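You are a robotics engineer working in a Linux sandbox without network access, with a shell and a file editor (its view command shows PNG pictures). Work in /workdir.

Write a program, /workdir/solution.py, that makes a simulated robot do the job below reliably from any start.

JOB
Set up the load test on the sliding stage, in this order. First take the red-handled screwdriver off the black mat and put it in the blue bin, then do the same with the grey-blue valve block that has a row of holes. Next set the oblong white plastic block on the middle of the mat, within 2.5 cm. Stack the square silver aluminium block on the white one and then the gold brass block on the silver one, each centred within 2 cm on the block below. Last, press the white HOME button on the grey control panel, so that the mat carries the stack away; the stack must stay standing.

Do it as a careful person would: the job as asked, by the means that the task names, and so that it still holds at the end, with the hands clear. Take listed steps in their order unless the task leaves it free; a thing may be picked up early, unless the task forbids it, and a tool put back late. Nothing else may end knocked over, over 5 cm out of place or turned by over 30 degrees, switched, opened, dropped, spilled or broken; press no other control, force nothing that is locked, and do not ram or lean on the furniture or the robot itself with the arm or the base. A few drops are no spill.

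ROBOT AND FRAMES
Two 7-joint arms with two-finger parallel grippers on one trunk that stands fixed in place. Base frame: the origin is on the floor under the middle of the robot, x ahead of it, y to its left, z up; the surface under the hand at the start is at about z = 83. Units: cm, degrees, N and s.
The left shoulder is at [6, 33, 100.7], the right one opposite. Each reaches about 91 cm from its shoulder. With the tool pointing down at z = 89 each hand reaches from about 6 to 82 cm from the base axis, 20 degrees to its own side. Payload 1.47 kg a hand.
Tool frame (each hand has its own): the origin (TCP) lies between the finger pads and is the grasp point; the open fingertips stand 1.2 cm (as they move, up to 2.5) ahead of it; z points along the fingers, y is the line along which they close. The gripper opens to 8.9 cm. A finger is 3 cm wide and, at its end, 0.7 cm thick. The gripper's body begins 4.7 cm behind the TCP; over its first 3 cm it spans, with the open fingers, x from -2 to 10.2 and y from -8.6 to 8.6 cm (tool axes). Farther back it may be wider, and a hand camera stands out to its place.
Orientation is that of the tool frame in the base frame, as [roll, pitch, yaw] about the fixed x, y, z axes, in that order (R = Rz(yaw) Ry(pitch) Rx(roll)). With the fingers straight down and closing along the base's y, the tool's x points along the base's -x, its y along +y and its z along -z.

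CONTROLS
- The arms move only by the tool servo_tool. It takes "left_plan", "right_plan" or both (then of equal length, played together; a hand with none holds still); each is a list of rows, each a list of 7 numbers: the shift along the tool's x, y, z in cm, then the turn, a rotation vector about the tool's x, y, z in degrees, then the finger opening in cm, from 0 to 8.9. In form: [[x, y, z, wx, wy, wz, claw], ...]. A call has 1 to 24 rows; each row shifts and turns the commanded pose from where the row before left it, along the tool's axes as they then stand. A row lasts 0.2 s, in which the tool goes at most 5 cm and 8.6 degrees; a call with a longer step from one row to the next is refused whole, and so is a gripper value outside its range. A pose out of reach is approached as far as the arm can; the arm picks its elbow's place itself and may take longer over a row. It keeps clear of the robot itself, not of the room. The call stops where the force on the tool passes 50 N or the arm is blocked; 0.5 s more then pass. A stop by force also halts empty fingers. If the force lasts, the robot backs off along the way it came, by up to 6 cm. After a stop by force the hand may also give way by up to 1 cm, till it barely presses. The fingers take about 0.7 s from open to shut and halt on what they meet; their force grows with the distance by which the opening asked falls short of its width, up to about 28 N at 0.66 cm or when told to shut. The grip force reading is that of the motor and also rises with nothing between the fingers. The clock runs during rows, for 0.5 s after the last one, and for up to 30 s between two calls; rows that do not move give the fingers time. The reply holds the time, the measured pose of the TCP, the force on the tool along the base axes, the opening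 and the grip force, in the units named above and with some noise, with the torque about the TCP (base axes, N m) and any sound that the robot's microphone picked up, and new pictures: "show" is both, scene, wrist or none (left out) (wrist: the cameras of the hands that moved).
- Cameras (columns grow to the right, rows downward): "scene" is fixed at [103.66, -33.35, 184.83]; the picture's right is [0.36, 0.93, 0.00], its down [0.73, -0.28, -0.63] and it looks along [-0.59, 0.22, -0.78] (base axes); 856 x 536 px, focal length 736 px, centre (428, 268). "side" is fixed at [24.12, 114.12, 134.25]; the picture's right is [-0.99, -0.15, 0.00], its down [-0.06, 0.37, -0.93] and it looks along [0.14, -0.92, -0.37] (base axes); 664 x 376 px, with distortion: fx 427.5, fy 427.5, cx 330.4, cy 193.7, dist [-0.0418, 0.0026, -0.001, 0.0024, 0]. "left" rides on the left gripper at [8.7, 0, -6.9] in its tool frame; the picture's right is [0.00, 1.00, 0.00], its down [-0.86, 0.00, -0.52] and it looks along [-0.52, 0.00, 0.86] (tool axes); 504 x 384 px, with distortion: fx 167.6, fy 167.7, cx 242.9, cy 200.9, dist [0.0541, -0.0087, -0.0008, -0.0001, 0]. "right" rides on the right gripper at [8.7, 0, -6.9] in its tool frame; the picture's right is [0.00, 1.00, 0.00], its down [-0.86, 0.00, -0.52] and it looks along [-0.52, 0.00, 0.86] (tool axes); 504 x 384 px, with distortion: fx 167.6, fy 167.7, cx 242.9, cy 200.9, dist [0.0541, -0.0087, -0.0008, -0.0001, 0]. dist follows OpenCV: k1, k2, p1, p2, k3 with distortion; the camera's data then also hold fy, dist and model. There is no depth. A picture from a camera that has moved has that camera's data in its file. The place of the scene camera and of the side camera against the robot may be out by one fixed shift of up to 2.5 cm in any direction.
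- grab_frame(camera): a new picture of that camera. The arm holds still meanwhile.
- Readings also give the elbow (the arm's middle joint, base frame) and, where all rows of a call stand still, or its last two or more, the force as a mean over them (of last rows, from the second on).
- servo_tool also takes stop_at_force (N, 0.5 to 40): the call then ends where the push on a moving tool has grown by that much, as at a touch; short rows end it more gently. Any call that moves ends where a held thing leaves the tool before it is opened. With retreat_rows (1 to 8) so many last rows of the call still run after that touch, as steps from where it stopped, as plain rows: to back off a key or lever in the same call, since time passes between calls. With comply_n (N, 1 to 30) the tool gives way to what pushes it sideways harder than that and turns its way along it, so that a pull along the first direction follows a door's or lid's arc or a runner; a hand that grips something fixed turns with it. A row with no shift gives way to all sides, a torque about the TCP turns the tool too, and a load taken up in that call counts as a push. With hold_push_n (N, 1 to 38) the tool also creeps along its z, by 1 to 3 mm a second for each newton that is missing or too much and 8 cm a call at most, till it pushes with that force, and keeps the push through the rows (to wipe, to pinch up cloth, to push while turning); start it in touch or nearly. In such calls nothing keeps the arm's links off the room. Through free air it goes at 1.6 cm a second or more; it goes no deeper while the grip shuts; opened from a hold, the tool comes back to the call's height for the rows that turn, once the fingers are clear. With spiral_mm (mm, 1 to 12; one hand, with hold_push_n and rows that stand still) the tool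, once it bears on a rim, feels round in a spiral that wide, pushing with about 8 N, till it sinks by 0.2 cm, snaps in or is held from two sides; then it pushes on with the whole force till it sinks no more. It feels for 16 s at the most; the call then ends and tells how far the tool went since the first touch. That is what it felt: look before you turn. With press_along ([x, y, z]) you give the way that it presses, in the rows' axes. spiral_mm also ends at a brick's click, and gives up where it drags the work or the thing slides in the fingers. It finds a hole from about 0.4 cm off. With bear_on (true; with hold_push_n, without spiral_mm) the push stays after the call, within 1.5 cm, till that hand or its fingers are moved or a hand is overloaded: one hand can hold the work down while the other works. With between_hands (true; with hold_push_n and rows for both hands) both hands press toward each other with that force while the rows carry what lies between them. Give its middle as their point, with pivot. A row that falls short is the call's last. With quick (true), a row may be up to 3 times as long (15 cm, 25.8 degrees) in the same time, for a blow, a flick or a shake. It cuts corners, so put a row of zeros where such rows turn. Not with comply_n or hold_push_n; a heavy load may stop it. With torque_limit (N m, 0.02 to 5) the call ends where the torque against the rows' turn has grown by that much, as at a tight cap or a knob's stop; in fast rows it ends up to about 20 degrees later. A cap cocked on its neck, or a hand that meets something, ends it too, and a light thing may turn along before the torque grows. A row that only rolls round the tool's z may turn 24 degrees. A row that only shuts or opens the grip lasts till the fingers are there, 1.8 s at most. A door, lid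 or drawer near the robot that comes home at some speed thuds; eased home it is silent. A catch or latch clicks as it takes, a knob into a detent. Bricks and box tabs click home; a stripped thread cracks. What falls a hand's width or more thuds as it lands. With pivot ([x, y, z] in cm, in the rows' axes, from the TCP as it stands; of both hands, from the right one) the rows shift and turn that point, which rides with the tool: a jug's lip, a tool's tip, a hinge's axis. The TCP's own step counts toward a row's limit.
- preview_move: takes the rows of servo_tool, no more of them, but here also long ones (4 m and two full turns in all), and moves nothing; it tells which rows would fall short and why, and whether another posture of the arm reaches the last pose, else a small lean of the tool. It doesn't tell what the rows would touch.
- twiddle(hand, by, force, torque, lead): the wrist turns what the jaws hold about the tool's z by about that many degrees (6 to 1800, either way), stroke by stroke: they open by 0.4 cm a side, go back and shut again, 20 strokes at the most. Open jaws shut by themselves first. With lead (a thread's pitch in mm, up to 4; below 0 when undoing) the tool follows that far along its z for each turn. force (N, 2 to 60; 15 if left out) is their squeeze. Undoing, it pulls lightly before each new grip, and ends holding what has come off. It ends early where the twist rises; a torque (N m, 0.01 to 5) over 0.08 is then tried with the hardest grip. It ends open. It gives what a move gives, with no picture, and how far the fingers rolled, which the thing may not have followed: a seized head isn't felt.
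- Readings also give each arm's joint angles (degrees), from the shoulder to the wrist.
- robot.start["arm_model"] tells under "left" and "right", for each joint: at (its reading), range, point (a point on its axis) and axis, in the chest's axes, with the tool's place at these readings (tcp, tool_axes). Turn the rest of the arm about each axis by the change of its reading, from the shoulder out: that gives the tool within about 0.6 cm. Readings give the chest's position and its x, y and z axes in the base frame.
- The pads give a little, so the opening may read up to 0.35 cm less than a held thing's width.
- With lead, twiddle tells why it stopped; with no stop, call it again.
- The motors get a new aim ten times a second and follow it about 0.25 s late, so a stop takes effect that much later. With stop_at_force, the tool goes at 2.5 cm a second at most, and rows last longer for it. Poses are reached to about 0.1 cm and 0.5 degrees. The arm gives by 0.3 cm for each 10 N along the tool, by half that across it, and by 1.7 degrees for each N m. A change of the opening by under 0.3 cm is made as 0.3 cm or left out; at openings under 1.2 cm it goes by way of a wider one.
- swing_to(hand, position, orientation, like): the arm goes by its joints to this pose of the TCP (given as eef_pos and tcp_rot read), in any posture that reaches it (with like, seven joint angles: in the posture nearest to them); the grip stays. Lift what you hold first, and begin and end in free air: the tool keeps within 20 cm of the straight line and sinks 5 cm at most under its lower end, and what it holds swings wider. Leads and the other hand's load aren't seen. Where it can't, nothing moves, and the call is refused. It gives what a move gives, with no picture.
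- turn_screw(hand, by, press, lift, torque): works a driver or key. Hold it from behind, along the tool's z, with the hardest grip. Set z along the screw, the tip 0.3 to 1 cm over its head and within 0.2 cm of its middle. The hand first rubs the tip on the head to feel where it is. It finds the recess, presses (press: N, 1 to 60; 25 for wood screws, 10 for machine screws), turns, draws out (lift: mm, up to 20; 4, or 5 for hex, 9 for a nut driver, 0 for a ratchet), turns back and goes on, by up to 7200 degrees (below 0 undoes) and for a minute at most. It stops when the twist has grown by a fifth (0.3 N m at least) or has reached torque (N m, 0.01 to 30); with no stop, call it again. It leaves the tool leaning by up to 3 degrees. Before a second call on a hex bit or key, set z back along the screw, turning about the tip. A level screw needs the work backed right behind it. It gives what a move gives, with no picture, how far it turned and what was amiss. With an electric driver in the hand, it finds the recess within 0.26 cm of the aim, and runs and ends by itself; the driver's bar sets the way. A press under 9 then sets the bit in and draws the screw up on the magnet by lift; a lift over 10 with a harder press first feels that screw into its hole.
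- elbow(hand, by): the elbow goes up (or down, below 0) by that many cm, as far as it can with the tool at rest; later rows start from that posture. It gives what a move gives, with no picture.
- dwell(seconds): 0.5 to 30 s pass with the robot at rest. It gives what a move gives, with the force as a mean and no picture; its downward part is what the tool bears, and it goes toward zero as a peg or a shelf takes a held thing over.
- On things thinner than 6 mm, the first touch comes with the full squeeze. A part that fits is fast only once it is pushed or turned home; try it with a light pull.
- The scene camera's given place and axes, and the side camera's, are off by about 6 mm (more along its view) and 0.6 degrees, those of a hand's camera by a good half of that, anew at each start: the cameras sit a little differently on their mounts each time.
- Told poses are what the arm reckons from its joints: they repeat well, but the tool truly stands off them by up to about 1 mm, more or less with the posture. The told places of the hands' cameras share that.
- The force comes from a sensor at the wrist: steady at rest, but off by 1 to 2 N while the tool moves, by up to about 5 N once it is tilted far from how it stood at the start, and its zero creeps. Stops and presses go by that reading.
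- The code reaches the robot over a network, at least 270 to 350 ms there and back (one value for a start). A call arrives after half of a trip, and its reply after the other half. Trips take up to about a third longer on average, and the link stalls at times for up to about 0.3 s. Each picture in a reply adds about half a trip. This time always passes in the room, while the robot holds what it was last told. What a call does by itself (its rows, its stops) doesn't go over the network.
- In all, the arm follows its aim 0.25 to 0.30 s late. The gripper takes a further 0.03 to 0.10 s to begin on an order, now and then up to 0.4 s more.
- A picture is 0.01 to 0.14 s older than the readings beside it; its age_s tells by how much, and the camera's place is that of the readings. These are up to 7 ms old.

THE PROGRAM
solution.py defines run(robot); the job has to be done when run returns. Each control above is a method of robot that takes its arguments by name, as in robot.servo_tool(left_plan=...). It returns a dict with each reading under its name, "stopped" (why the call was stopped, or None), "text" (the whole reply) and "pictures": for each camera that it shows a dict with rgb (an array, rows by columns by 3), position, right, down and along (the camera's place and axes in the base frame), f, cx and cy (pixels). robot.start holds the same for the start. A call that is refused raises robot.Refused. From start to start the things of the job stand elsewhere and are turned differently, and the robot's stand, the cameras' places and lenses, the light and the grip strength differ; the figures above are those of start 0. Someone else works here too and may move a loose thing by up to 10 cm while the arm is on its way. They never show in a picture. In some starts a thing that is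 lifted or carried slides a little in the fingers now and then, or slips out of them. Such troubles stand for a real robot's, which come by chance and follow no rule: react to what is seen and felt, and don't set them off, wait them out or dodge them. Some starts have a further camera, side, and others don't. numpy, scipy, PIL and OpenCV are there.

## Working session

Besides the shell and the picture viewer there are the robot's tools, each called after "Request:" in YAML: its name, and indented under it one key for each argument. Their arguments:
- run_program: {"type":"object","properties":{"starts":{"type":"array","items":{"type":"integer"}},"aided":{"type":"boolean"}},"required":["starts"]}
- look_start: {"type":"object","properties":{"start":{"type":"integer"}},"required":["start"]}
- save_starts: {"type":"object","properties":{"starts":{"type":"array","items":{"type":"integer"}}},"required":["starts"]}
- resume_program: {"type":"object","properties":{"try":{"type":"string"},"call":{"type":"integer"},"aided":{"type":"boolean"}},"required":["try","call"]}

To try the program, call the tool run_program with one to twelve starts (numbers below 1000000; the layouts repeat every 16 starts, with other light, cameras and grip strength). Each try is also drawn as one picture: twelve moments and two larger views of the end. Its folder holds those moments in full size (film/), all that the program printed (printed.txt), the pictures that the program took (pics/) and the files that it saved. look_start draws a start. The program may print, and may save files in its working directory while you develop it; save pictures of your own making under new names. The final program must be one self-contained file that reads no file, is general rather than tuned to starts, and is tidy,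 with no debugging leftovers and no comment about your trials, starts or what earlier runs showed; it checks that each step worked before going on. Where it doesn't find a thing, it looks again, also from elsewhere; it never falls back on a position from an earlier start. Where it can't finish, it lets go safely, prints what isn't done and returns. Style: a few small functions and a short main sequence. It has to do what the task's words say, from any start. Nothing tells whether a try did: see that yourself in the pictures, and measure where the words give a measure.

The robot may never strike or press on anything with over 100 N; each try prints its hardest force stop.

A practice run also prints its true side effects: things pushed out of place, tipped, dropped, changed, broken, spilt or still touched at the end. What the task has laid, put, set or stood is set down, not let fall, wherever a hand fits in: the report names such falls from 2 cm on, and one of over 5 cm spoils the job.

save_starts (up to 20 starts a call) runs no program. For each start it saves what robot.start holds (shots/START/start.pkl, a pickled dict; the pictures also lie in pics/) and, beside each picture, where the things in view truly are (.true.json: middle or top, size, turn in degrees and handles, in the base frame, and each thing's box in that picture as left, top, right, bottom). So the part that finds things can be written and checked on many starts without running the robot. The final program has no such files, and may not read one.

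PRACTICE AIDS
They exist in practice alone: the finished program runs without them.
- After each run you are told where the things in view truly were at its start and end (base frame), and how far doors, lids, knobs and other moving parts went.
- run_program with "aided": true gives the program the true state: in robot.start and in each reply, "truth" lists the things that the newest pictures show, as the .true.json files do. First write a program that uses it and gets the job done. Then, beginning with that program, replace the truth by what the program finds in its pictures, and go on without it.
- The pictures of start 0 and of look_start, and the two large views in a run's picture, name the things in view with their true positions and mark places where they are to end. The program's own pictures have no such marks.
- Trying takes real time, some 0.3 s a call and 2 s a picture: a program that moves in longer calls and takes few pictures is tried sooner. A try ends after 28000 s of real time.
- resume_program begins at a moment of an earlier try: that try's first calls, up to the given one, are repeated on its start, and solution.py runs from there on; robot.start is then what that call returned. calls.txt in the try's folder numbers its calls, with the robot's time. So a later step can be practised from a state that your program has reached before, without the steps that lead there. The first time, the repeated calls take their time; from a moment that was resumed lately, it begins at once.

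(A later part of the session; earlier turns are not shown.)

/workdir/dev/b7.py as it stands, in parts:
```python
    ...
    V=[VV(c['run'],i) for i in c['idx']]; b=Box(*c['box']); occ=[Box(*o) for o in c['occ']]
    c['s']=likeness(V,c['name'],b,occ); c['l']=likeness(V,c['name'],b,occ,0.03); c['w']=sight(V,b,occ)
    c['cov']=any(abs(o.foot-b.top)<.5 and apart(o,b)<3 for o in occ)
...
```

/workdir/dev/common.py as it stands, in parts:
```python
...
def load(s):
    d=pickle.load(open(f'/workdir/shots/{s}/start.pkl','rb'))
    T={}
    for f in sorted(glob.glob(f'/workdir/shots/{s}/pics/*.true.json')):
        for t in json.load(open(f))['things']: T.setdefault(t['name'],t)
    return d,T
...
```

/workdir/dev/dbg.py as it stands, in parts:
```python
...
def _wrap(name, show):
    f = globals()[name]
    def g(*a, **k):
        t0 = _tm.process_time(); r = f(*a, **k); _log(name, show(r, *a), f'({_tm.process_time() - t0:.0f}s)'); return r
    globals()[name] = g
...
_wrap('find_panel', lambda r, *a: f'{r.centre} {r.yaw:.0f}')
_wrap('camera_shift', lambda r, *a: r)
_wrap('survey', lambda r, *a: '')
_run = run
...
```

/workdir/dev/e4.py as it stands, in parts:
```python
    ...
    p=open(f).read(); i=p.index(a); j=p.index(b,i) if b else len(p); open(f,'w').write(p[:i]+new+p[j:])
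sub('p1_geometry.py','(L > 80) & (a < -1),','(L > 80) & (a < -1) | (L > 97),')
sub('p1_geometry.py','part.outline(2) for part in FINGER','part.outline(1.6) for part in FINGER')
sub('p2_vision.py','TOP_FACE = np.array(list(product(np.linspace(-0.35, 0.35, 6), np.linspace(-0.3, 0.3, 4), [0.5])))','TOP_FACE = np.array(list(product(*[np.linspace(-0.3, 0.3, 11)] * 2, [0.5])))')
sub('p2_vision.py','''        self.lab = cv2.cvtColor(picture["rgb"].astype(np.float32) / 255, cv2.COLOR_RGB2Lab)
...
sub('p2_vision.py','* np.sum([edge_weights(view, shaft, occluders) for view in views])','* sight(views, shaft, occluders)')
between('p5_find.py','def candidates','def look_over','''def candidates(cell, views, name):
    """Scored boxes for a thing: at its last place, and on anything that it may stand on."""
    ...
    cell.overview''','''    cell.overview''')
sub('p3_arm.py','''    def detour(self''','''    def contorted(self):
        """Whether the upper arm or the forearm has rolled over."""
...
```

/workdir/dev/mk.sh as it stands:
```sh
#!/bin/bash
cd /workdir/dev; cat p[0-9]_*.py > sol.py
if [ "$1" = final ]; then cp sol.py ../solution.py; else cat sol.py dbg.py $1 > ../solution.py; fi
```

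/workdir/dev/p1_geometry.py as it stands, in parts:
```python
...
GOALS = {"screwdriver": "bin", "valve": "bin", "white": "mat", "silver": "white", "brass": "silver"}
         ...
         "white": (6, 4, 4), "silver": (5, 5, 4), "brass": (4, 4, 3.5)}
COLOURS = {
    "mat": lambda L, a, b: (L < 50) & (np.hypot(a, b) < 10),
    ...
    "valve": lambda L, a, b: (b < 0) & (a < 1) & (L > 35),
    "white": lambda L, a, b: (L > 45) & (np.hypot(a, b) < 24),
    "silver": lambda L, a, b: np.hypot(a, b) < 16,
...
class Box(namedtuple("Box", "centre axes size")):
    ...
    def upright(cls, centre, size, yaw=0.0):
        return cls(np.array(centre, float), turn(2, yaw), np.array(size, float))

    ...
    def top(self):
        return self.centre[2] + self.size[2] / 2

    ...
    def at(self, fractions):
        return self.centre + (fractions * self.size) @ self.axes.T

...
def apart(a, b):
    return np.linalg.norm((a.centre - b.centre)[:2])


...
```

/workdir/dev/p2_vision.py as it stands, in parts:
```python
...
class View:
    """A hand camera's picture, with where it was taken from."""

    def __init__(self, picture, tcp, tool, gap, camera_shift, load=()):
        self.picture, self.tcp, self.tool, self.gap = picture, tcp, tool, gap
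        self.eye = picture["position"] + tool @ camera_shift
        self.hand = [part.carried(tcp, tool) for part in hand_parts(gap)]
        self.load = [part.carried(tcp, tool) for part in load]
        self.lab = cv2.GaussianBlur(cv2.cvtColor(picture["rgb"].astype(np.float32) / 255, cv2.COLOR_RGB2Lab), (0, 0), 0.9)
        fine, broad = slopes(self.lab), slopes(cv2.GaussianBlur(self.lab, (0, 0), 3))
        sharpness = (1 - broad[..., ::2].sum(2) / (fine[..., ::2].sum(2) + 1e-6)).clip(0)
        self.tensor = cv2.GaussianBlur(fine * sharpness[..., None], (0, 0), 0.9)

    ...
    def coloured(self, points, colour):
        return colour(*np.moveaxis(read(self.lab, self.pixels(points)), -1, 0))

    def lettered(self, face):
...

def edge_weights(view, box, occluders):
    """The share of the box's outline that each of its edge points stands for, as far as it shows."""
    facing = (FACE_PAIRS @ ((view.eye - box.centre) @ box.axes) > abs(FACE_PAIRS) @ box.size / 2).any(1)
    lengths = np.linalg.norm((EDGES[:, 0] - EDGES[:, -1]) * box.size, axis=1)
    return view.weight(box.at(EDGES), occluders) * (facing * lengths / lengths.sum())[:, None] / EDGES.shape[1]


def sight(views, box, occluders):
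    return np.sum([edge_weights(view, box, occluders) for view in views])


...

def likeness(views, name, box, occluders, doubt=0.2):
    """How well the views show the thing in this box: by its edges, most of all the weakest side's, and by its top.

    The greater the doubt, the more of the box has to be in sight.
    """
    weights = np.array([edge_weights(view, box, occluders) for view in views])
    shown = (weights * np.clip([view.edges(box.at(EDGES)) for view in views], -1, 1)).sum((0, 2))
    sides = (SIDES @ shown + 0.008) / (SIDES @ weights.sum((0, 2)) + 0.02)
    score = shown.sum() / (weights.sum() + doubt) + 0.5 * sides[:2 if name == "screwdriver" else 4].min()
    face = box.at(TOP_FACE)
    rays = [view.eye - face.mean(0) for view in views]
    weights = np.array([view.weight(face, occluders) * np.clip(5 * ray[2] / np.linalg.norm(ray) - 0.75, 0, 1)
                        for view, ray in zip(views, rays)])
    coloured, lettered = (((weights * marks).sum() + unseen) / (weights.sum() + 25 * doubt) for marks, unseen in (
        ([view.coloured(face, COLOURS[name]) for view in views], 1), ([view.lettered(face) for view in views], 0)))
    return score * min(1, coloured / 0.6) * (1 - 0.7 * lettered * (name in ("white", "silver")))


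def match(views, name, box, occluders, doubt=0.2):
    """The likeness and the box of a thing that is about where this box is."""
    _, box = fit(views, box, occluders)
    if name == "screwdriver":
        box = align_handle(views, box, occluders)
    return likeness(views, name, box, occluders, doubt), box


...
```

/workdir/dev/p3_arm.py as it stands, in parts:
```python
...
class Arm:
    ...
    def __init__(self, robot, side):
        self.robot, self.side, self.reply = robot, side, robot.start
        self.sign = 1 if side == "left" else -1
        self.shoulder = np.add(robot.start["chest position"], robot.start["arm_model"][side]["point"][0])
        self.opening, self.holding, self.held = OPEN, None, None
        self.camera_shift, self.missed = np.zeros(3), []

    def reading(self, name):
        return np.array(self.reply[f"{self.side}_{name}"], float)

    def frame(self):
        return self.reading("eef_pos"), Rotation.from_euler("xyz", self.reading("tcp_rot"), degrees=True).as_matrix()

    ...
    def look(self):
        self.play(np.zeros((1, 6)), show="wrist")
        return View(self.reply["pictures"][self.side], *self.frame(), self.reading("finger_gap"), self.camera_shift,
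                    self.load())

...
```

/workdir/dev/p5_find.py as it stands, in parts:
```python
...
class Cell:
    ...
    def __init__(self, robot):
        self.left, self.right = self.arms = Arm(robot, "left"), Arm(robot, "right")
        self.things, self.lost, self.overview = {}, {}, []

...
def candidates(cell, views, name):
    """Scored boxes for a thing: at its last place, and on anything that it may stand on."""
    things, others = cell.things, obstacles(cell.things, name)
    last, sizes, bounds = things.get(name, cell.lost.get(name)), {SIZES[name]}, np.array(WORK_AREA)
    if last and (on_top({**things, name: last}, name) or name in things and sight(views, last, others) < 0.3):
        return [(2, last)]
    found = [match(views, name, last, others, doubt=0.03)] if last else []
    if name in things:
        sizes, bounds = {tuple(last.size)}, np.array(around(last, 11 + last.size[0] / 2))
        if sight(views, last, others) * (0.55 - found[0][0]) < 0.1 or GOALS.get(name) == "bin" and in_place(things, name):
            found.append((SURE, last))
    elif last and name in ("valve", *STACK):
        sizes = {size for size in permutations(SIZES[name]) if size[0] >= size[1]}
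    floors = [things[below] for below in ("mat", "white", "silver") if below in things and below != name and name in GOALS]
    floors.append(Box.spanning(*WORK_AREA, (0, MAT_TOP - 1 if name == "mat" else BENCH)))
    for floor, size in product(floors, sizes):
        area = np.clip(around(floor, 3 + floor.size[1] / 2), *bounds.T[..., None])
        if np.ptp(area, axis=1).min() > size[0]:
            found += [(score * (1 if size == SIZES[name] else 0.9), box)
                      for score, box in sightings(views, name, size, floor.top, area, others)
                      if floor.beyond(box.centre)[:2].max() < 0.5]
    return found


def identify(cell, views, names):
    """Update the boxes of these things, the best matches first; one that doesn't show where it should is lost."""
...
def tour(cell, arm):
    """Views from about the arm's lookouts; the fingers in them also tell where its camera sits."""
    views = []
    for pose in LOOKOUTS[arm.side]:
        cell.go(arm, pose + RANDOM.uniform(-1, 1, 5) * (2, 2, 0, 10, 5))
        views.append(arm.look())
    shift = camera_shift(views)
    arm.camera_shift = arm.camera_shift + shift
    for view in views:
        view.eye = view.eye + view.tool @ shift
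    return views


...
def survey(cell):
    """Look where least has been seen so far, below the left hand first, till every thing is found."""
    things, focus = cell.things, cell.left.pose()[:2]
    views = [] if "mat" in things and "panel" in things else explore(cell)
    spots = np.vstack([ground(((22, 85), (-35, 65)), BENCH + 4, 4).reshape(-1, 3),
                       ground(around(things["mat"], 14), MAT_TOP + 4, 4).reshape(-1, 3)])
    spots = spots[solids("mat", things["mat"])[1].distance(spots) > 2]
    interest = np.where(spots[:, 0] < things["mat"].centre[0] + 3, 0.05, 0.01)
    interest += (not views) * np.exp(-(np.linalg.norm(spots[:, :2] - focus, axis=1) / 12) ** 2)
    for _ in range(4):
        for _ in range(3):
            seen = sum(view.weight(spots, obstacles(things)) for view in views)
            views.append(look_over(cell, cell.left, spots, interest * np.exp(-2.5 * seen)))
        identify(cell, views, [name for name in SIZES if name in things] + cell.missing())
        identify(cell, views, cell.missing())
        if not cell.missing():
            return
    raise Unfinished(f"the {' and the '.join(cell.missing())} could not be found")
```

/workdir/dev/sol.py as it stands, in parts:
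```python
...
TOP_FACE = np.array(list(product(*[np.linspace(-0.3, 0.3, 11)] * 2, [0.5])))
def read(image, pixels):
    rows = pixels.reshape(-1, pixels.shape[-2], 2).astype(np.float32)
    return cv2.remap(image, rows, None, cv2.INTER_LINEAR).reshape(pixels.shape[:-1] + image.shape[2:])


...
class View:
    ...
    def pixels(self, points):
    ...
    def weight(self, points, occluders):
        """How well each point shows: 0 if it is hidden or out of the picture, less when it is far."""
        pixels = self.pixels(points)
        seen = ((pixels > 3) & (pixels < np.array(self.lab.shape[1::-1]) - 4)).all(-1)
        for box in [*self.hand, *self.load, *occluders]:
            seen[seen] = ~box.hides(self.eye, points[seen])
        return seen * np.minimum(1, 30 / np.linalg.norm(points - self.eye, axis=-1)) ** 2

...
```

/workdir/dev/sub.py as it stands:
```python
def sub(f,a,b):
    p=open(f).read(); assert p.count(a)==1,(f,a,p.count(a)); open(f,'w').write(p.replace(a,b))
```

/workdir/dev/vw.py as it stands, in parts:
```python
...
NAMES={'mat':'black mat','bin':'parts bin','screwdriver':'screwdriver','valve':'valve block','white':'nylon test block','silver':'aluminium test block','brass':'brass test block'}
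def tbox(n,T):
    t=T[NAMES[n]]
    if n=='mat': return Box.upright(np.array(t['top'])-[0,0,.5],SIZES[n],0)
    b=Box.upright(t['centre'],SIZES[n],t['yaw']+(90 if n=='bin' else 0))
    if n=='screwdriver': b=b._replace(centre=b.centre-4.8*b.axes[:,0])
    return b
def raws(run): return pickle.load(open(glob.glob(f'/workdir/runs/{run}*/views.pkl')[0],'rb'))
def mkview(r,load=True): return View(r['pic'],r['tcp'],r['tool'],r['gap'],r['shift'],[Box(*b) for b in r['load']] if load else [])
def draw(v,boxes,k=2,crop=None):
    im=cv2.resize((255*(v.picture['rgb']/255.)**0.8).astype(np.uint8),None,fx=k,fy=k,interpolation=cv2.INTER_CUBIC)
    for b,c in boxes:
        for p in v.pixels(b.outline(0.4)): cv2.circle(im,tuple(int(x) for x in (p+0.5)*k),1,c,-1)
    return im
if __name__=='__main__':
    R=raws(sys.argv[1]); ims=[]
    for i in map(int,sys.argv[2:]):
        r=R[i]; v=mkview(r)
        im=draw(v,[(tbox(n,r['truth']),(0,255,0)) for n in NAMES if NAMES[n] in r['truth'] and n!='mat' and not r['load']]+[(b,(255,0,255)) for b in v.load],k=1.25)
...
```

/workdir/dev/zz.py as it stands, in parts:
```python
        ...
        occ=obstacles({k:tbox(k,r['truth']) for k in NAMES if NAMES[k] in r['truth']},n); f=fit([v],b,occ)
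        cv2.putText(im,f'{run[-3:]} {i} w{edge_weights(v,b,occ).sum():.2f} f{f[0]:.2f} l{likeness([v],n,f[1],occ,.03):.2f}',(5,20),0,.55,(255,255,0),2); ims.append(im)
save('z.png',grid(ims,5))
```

View /workdir/dev/z.png

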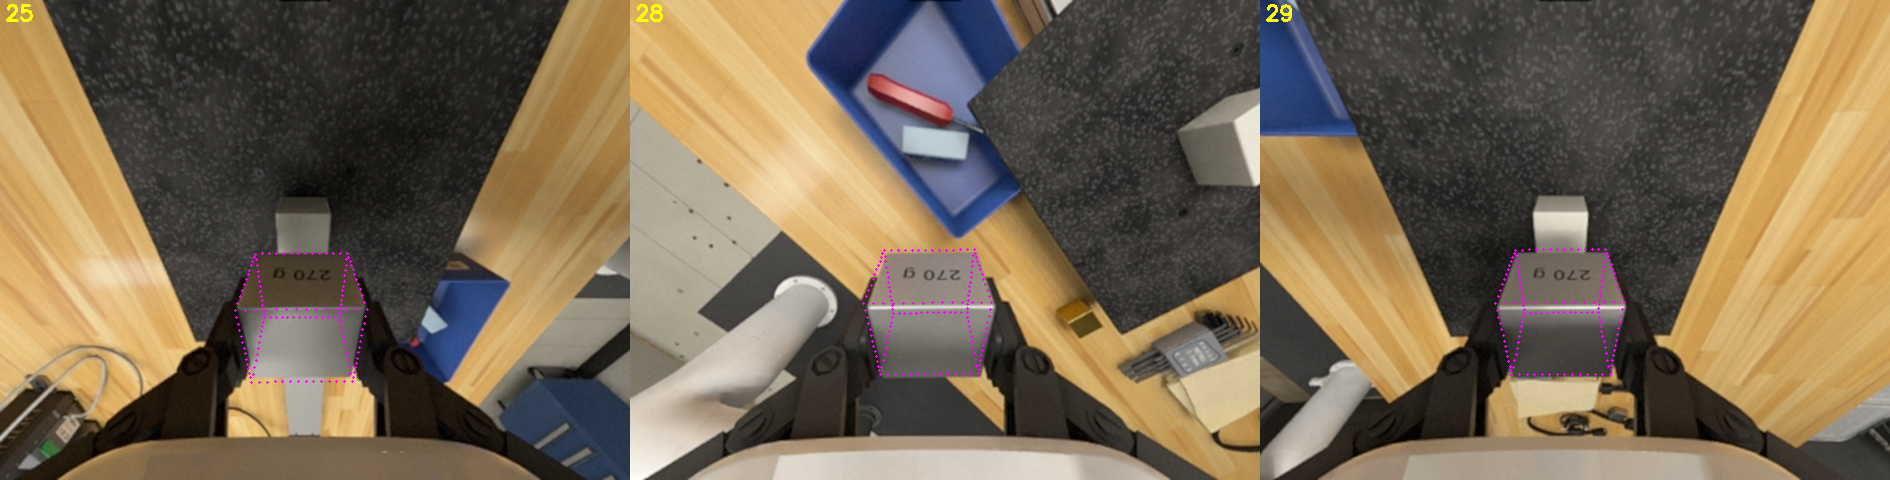

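Request:
save_starts:
  starts: [200,201,202,203,204,205,206,207,208,209,210,211,212,213,214,215,216,217,218,219]

```text
shots/200: start.pkl, pics/000_scene.true.json, pics/000_right.true.json, pics/000_left.true.json, pics/000_side.true.json
shots/201: start.pkl, pics/000_scene.true.json, pics/000_right.true.json, pics/000_left.true.json, pics/000_side.true.json
shots/202: start.pkl, pics/000_scene.true.json, pics/000_right.true.json, pics/000_left.true.json, pics/000_side.true.json
shots/203: start.pkl, pics/000_scene.true.json, pics/000_right.true.json, pics/000_left.true.json, pics/000_side.true.json
shots/204: start.pkl, pics/000_scene.true.json, pics/000_right.true.json, pics/000_left.true.json, pics/000_side.true.json
shots/205: start.pkl, pics/000_scene.true.json, pics/000_right.true.json, pics/000_left.true.json, pics/000_side.true.json
shots/206: start.pkl, pics/000_scene.true.json, pics/000_right.true.json, pics/000_left.true.json, pics/000_side.true.json
shots/207: start.pkl, pics/000_scene.true.json, pics/000_right.true.json, pics/000_left.true.json, pics/000_side.true.json
shots/208: start.pkl, pics/000_scene.true.json, pics/000_right.true.json, pics/000_left.true.json, pics/000_side.true.json
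shots/209: start.pkl, pics/000_scene.true.json, pics/000_right.true.json, pics/000_left.true.json, pics/000_side.true.json
shots/210: start.pkl, pics/000_scene.true.json, pics/000_right.true.json, pics/000_left.true.json, pics/000_side.true.json
shots/211: start.pkl, pics/000_scene.true.json, pics/000_right.true.json, pics/000_left.true.json, pics/000_side.true.json
shots/212: start.pkl, pics/000_scene.true.json, pics/000_right.true.json, pics/000_left.true.json, pics/000_side.true.json
shots/213: start.pkl, pics/000_scene.true.json, pics/000_right.true.json, pics/000_left.true.json, pics/000_side.true.json
shots/214: start.pkl, pics/000_scene.true.json, pics/000_right.true.json, pics/000_left.true.json, pics/000_side.true.json
shots/215: start.pkl, pics/000_scene.true.json, pics/000_right.true.json, pics/000_left.true.json, pics/000_side.true.json
shots/216: start.pkl, pics/000_scene.true.json, pics/000_right.true.json, pics/000_left.true.json, pics/000_side.true.json
shots/217: start.pkl, pics/000_scene.true.json, pics/000_right.true.json, pics/000_left.true.json, pics/000_side.true.json
shots/218: start.pkl, pics/000_scene.true.json, pics/000_right.true.json, pics/000_left.true.json, pics/000_side.true.json
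shots/219: start.pkl, pics/000_scene.true.json, pics/000_right.true.json, pics/000_left.true.json, pics/000_side.true.json
```

```bash
cd /workdir/dev && cat common.py && cat > wb2.py <<'E'
from vw import *
import os
def wood(pics):
    rgb=np.vstack([cv2.GaussianBlur(p.astype(np.float32)/255,(0,0),.9).reshape(-1,3) for p in pics])
    w=rgb[(rgb[:,2]<0.78*rgb[:,1])&(rgb[:,1]>0.4)&(rgb[:,0]<0.98)]
    return np.r_[np.log(np.median(w/w[:,1:2],axis=0))[[0,2]],np.median(w[:,1]),len(w)/len(rgb)]
D=[];RL=[]
for d in sorted(glob.glob('/workdir/runs/01[0134]_*'))+sorted(glob.glob('/workdir/runs/00[89]_*')):
    run=os.path.basename(d); R=raws(run); T=R[10]['truth']; th={n:tbox(n,T) for n in NAMES if NAMES[n] in T}
    def col(V,pts,occ):
        out=[]
        for v in V:
            w=v.weight(pts,occ)>0.2
            if w.sum()>20: out.append(np.median(read(v.picture['rgb'],v.pixels(pts))[w].astype(float)+.5,axis=0))
        o=np.array(out); return np.median(np.log(o[:,[0,2]]/o[:,[1]]),0)
    wl=wood([r['pic']['rgb'] for r in R[3:8]]); wr=wood([r['pic']['rgb'] for r in R[:3]])
    va=col([mkview(r) for r in R[3:11]],th['valve'].at(TOP_FACE),[])
    home=th['mat'].centre*[1,1,0]+[-37.5,-63.2,90]; hp=Box.upright(home,(2,2,0)).at(TOP_FACE)
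    hr=col([mkview(r) for r in R[:3]],hp,[])
    D.append(np.r_[wl,va-wl[:2],wr,hr-wr[:2]])
D=np.array(D); print('mean',D.mean(0).round(3)); print('std',D.std(0).round(3)); print('min',D.min(0)); print('max',D.max(0))
S=[]
for d in glob.glob('/workdir/shots/*'):
    st=pickle.load(open(d+'/start.pkl','rb'))
    for h in('left','right'): S.append(np.r_[wood([st['pictures'][h]['rgb']]),int(os.path.basename(d)),h=='left'])
S=np.array(S); print(np.percentile(S[:,:4],[0,2,10,50,90,98,100],axis=0)); print(S[np.argsort(S[:,0])[[0,1,-2,-1]]]); print(S[np.argsort(S[:,1])[[0,1,-2,-1]]]); print(S[np.argsort(S[:,2])[[0,1,-2,-1]]])
E
python wb2.py
```

```text
import pickle, json, glob, numpy as np, cv2
def load(s):
    d=pickle.load(open(f'/workdir/shots/{s}/start.pkl','rb'))
    T={}
    for f in sorted(glob.glob(f'/workdir/shots/{s}/pics/*.true.json')):
        for t in json.load(open(f))['things']: T.setdefault(t['name'],t)
    return d,T
def save(name,rgb): cv2.imwrite('/workdir/dev/'+name,np.ascontiguousarray(rgb[...,::-1]))
def grid(ims,n):
    h=max(i.shape[0] for i in ims); w=max(i.shape[1] for i in ims)
    ims=[np.pad(i,((0,h-i.shape[0]),(0,w-i.shape[1]),(0,0))) for i in ims]
    while len(ims)%n: ims.append(np.zeros_like(ims[0]))
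    return np.vstack([np.hstack(ims[i:i+n]) for i in range(0,len(ims),n)])
mean [ 0.26 -0.54  0.6   0.31 -0.36  0.58  0.28 -0.59  0.56  0.27 -0.24  0.52]
std [0.04 0.04 0.04 0.03 0.01 0.02 0.03 0.04 0.04 0.02 0.01 0.02]
min [ 0.2  -0.63  0.53  0.25 -0.37  0.53  0.24 -0.68  0.48  0.2  -0.26  0.47]
max [ 0.42 -0.47  0.68  0.39 -0.32  0.62  0.35 -0.52  0.63  0.3  -0.23  0.56]
[[ 0.17 -0.64  0.52  0.2 ]
 [ 0.19 -0.64  0.54  0.2 ]
 [ 0.22 -0.61  0.56  0.24]
 [ 0.25 -0.54  0.61  0.34]
 [ 0.3  -0.48  0.67  0.43]
 [ 0.33 -0.44  0.7   0.46]
 [ 0.37 -0.41  0.73  0.47]]
[[  0.17  -0.44   0.62   0.35  27.     0.  ]
 [  0.17  -0.45   0.73   0.44  28.     1.  ]
 [  0.35  -0.62   0.57   0.22 201.     0.  ]
 [  0.37  -0.63   0.58   0.2   25.     1.  ]]
[[  0.32  -0.64   0.6    0.23   7.     0.  ]
 [  0.31  -0.64   0.58   0.28 207.     1.  ]
 [  0.2   -0.44   0.72   0.31 217.     1.  ]
 [  0.19  -0.41   0.68   0.33  26.     1.  ]]
[[  0.23  -0.54   0.52   0.28  18.     0.  ]
 [  0.29  -0.56   0.53   0.36  16.     0.  ]
 [  0.2   -0.44   0.72   0.31 217.     1.  ]
 [  0.17  -0.45   0.73   0.44  28.     1.  ]]
```

```bash
cd /workdir/dev && python - <<'E'
from sub import sub
sub('p2_vision.py','''    def __init__(self, picture, tcp, tool, gap, camera_shift, load=()):
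        self.picture, self.tcp, self.tool, self.gap = picture, tcp, tool, gap
''','''    def __init__(self, picture, tcp, tool, gap, camera_shift, gains, load):
        self.picture, self.tcp, self.tool, self.gap, self.gains = picture, tcp, tool, gap, gains
''')
sub('p2_vision.py','''        self.lab = cv2.GaussianBlur(cv2.cvtColor(picture["rgb"].astype(np.float32) / 255, cv2.COLOR_RGB2Lab), (0, 0), 0.9)
''','''        self.rgb = cv2.GaussianBlur(picture["rgb"].astype(np.float32) / 255, (0, 0), 0.9)
        self.lab = cv2.cvtColor(self.rgb, cv2.COLOR_RGB2Lab)
''')
sub('p2_vision.py','''        return colour(*np.moveaxis(read(self.lab, self.pixels(points)), -1, 0))
''','''        balanced = cv2.cvtColor(np.float32(self.rgb * self.gains).clip(0, 1), cv2.COLOR_RGB2Lab)
        return colour(*np.moveaxis(read(balanced, self.pixels(points)), -1, 0))
''')
sub('p2_vision.py','''def edge_weights(view, box, occluders):''','''def white_balance(views):
    """Gains for red, green and blue that give the wooden bench its true colour."""
    rgb = np.vstack([view.rgb.reshape(-1, 3) for view in views])
    red, green, blue = rgb.T
    gains = WOOD / np.median(rgb[(red < 0.98) & (green > 0.7 * np.percentile(green, 80)) & (blue < 0.78 * green)], axis=0)
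    return gains / gains.min()


def edge_weights(view, box, occluders):''')
sub('p2_vision.py','''def likeness(views, name, box, occluders, doubt=0.2):
    """How well the views show the thing in this box: by its edges, most of all the weakest side's, and by its top.

    The greater the doubt, the more of the box has to be in sight.
    """
''','''def likeness(views, name, box, occluders, expected=False):
    """How well the views show the thing in this box: by its edges, most of all the weakest side's, and by its top.

    Where the thing is expected, less of it has to be in sight and its colour counts for less.
    """
    doubt, trust = (0.03, 0.55) if expected else (0.2, 0)
''')
sub('p2_vision.py','return score * min(1, coloured / 0.6) *','return score * min(1, trust + coloured / 0.6) *')
sub('p2_vision.py','def match(views, name, box, occluders, doubt=0.2):','def match(views, name, box, occluders, expected=False):')
sub('p2_vision.py','return likeness(views, name, box, occluders, doubt), box','return likeness(views, name, box, occluders, expected), box')
sub('p5_find.py','doubt=0.03','expected=True')
sub('p1_geometry.py','(L > 45) & (np.hypot(a, b) < 24)','(L > 32) & (np.hypot(a, b) < 24)')
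sub('p1_geometry.py','COLOURS = {','WOOD = np.array([1.3, 1, 0.58])\nCOLOURS = {')
sub('p3_arm.py','self.camera_shift, self.missed = np.zeros(3), []','self.camera_shift, self.gains, self.missed = np.zeros(3), np.ones(3), []')
sub('p3_arm.py','''        return View(self.reply["pictures"][self.side], *self.frame(), self.reading("finger_gap"), self.camera_shift,
                    self.load())''','''        return View(self.reply["pictures"][self.side], *self.frame(), self.reading("finger_gap"), self.camera_shift,
                    self.gains, self.load())''')
sub('p5_find.py','''    """Views from about the arm's lookouts; the fingers in them also tell where its camera sits."""''','''    """Views from about the arm's lookouts; they also tell where its camera sits and what cast its colours have."""''')
sub('p5_find.py','''    arm.camera_shift = arm.camera_shift + shift
    for view in views:
        view.eye = view.eye + view.tool @ shift
''','''    arm.camera_shift, arm.gains = arm.camera_shift + shift, white_balance(views)
    for view in views:
        view.eye, view.gains = view.eye + view.tool @ shift, arm.gains
''')
sub('p5_find.py','for view in views)\n            views.append','for view in views[-9:])\n            views.append')
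sub('vw.py',"def raws(run): return pickle.load(open(glob.glob(f'/workdir/runs/{run}*/views.pkl')[0],'rb'))","""def raws(run):
    R=pickle.load(open(glob.glob(f'/workdir/runs/{run}*/views.pkl')[0],'rb'))
    import types
    for side,part in (('right',R[:3]),('left',R[3:8])):
        g=white_balance([types.SimpleNamespace(rgb=cv2.GaussianBlur(r['pic']['rgb'].astype(np.float32)/255,(0,0),.9)) for r in part])
        sh=R[8]['shift'] if side=='left' and len(R)>8 else None
        for r in R:
            if r['side']==side: r['gains']=g
        if sh is not None:
            for r in part: r['shift']=sh
    return R""")
sub('vw.py',"r['shift'],[Box","r['shift'],r['gains'],[Box")
sub('b7.py',"occ,0.03)","occ,True)")
sub('zz.py',"occ,.03)","occ,True)")
sub('dbg.py',"_wrap('camera_shift', lambda r, *a: r)","_wrap('camera_shift', lambda r, *a: r)\n_wrap('white_balance', lambda r, *a: r)")
E
./mk.sh; python b7.py 2>&1 | tail -16 | cut -c1-220
cat > t6.py <<'E'
from vw import *
import types
for run in sys.argv[1:]:
    R=raws(run); V=[mkview(r) for r in R[3:11]]; T=R[10]['truth']
    cell=types.SimpleNamespace(things={},lost={})
    identify(cell,V,['mat']); identify(cell,V,['bin'])
    out=[]
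    for n in GOALS:
        S=sorted(candidates(cell,V,n),key=lambda s:-s[0]); t=tbox(n,T)
        out.append(f"{n} {max([q for q,b in S if apart(b,t)<2],default=0):.2f}/{max([q for q,b in S if apart(b,t)>=2],default=0):.2f}")
    print(run,R[3]['gains'],*out)
E
python t6.py 014_start110 014_start109 013_start97 010_start28
```

```text
bin 106 new [0.43 0.53 0.65 0.81] local [0.58 0.69 0.81] false [0.47 0.58 0.73]
   refuted []
screwdriver 76 new [0.42 0.58 0.82 0.93] local [0.48 0.69 0.88] false [0.67 0.83 1.  ]
   refuted []
valve 133 new [0.02 0.26 0.85 0.96] local [0.16 0.82 1.03] false [0.27 0.36 0.47]
   refuted [('9_start12', 80, 1, np.float64(0.16))]
   false>.6 []
white 94 new [0.19 0.37 0.82 0.98] local [0.41 0.81 0.99] false [0.29 0.39 0.78]
   refuted []
   false>.6 [('09_start5', 138, 1, np.float64(0.78), np.float64(1.4))]
silver 116 new [0.27 0.48 0.74 0.88] local [0.47 0.62 0.88] false [0.24 0.37 0.62]
   refuted []
   false>.6 [('0_start19', 44, 3, np.float64(0.62), np.float64(71.6))]
brass 115 new [0.25 0.68 0.81 0.93] local [0.61 0.84 0.98] false [0.28 0.42 0.55]
   refuted []
   false>.6 []
014_start110 [1.   1.17 1.26] screwdriver 0.81/0.31 valve 1.04/0.22 white 1.06/0.40 silver 1.11/0.33 brass 0.94/0.41
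014_start109 [1.   1.05 1.08] screwdriver 0.65/0.07 valve 0.93/0.24 white 1.05/0.39 silver 1.00/0.30 brass 0.88/0.69
013_start97 [1.15 1.08 1.  ] screwdriver 0.65/0.21 valve 0.97/0.05 white 1.09/0.41 silver 1.07/0.45 brass 1.07/0.40
010_start28 [1.14 1.07 1.  ] screwdriver 0.83/0.01 valve 1.07/0.13 white 1.10/0.41 silver 1.00/0.27 brass 1.12/0.46
```

```bash
cd /workdir/dev && python - <<'E'
from sub import sub
sub('p2_vision.py','''    return score * min(1, trust + coloured / 0.6) * (1 - 0.7 * lettered * (name in ("white", "silver")))
''','''    rarity = {"screwdriver": 1.3, "bin": 1.3, "white": 1 - 0.7 * lettered, "silver": 1 - 0.7 * lettered}.get(name, 1)
    return score * min(1, trust + coloured / 0.6) * rarity
''')
E
./mk.sh; cat > t7.py <<'E'
from vw import *
import os
for d in sorted(glob.glob('/workdir/runs/*/views.pkl')):
    run=d.split('/')[-2]
    if run<'008' or run[:3]=='012' or (len(sys.argv)>1 and run[:3] not in sys.argv[1:]): continue
    R=pickle.load(open(d,'rb')); last={}; out=[]
    for i,r in enumerate(R):
        for n in list(GOALS)+['bin']:
            t=r['truth'].get(NAMES[n])
            if not t: continue
            c=np.array(t['centre'])
            if n in last and 0.8<np.linalg.norm(c-last[n])<12 and not r['load'] and abs(c[2]-last[n][2])<1: out.append(f"{n}@{i} {np.linalg.norm(c-last[n]):.1f}")
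            if t.get('tilt',0)>8 and not r['load'] and f'{n} tilt' not in ''.join(out): out.append(f"{n} tilt {t['tilt']}@{i}")
            last[n]=c
    if out: print(run,out)
E
python t7.py
```

```text
008_start0 ['screwdriver@13 1.1', 'white@53 7.1', 'silver@53 7.1', 'brass@53 7.1']
009_start2 ['screwdriver@13 2.0', 'white@59 7.1', 'silver@59 7.2', 'brass@59 7.1']
009_start3 ['valve@16 6.5']
010_start21 ['screwdriver@18 0.8', 'white@33 7.0', 'silver@33 7.0', 'brass@33 7.0']
010_start28 ['brass@39 0.9', 'white@49 6.6', 'silver@49 6.6', 'brass@49 6.6']
011_start23 ['white@33 7.7', 'silver@33 7.7', 'brass@33 7.7']
011_start8 ['screwdriver@12 8.8', 'white@78 6.9', 'silver@78 6.9', 'brass@78 6.9']
011_start9 ['screwdriver tilt 60@21', 'valve tilt 11@25', 'white@40 6.0', 'silver@40 6.0', 'brass@40 6.0']
013_start100 ['white@34 6.7', 'silver@34 6.7']
013_start102 ['white@33 6.9', 'silver@33 7.0', 'brass@33 6.9']
013_start104 ['white@33 7.3', 'silver@33 7.4', 'brass@33 7.4']
013_start106 ['white@20 8.3', 'white@34 7.5', 'silver@34 7.5', 'brass@34 7.5']
013_start97 ['white@33 6.5', 'silver@33 6.5', 'brass@33 6.5']
013_start99 ['valve@17 4.3', 'white@41 7.9', 'silver@41 7.9', 'brass@41 7.8']
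014_start100 ['valve@11 5.7', 'white@40 6.4', 'silver@40 6.4', 'brass@40 6.4']
014_start101 ['white@38 6.9', 'silver@38 7.0', 'brass@38 6.9']
014_start107 ['valve@12 9.8', 'white@34 6.7', 'silver@34 6.7', 'brass@34 6.7']
014_start109 ['white@35 5.9', 'silver@35 5.9', 'brass@35 6.0']
014_start111 ['white@34 6.6', 'silver@34 6.6', 'brass@34 6.6']
```

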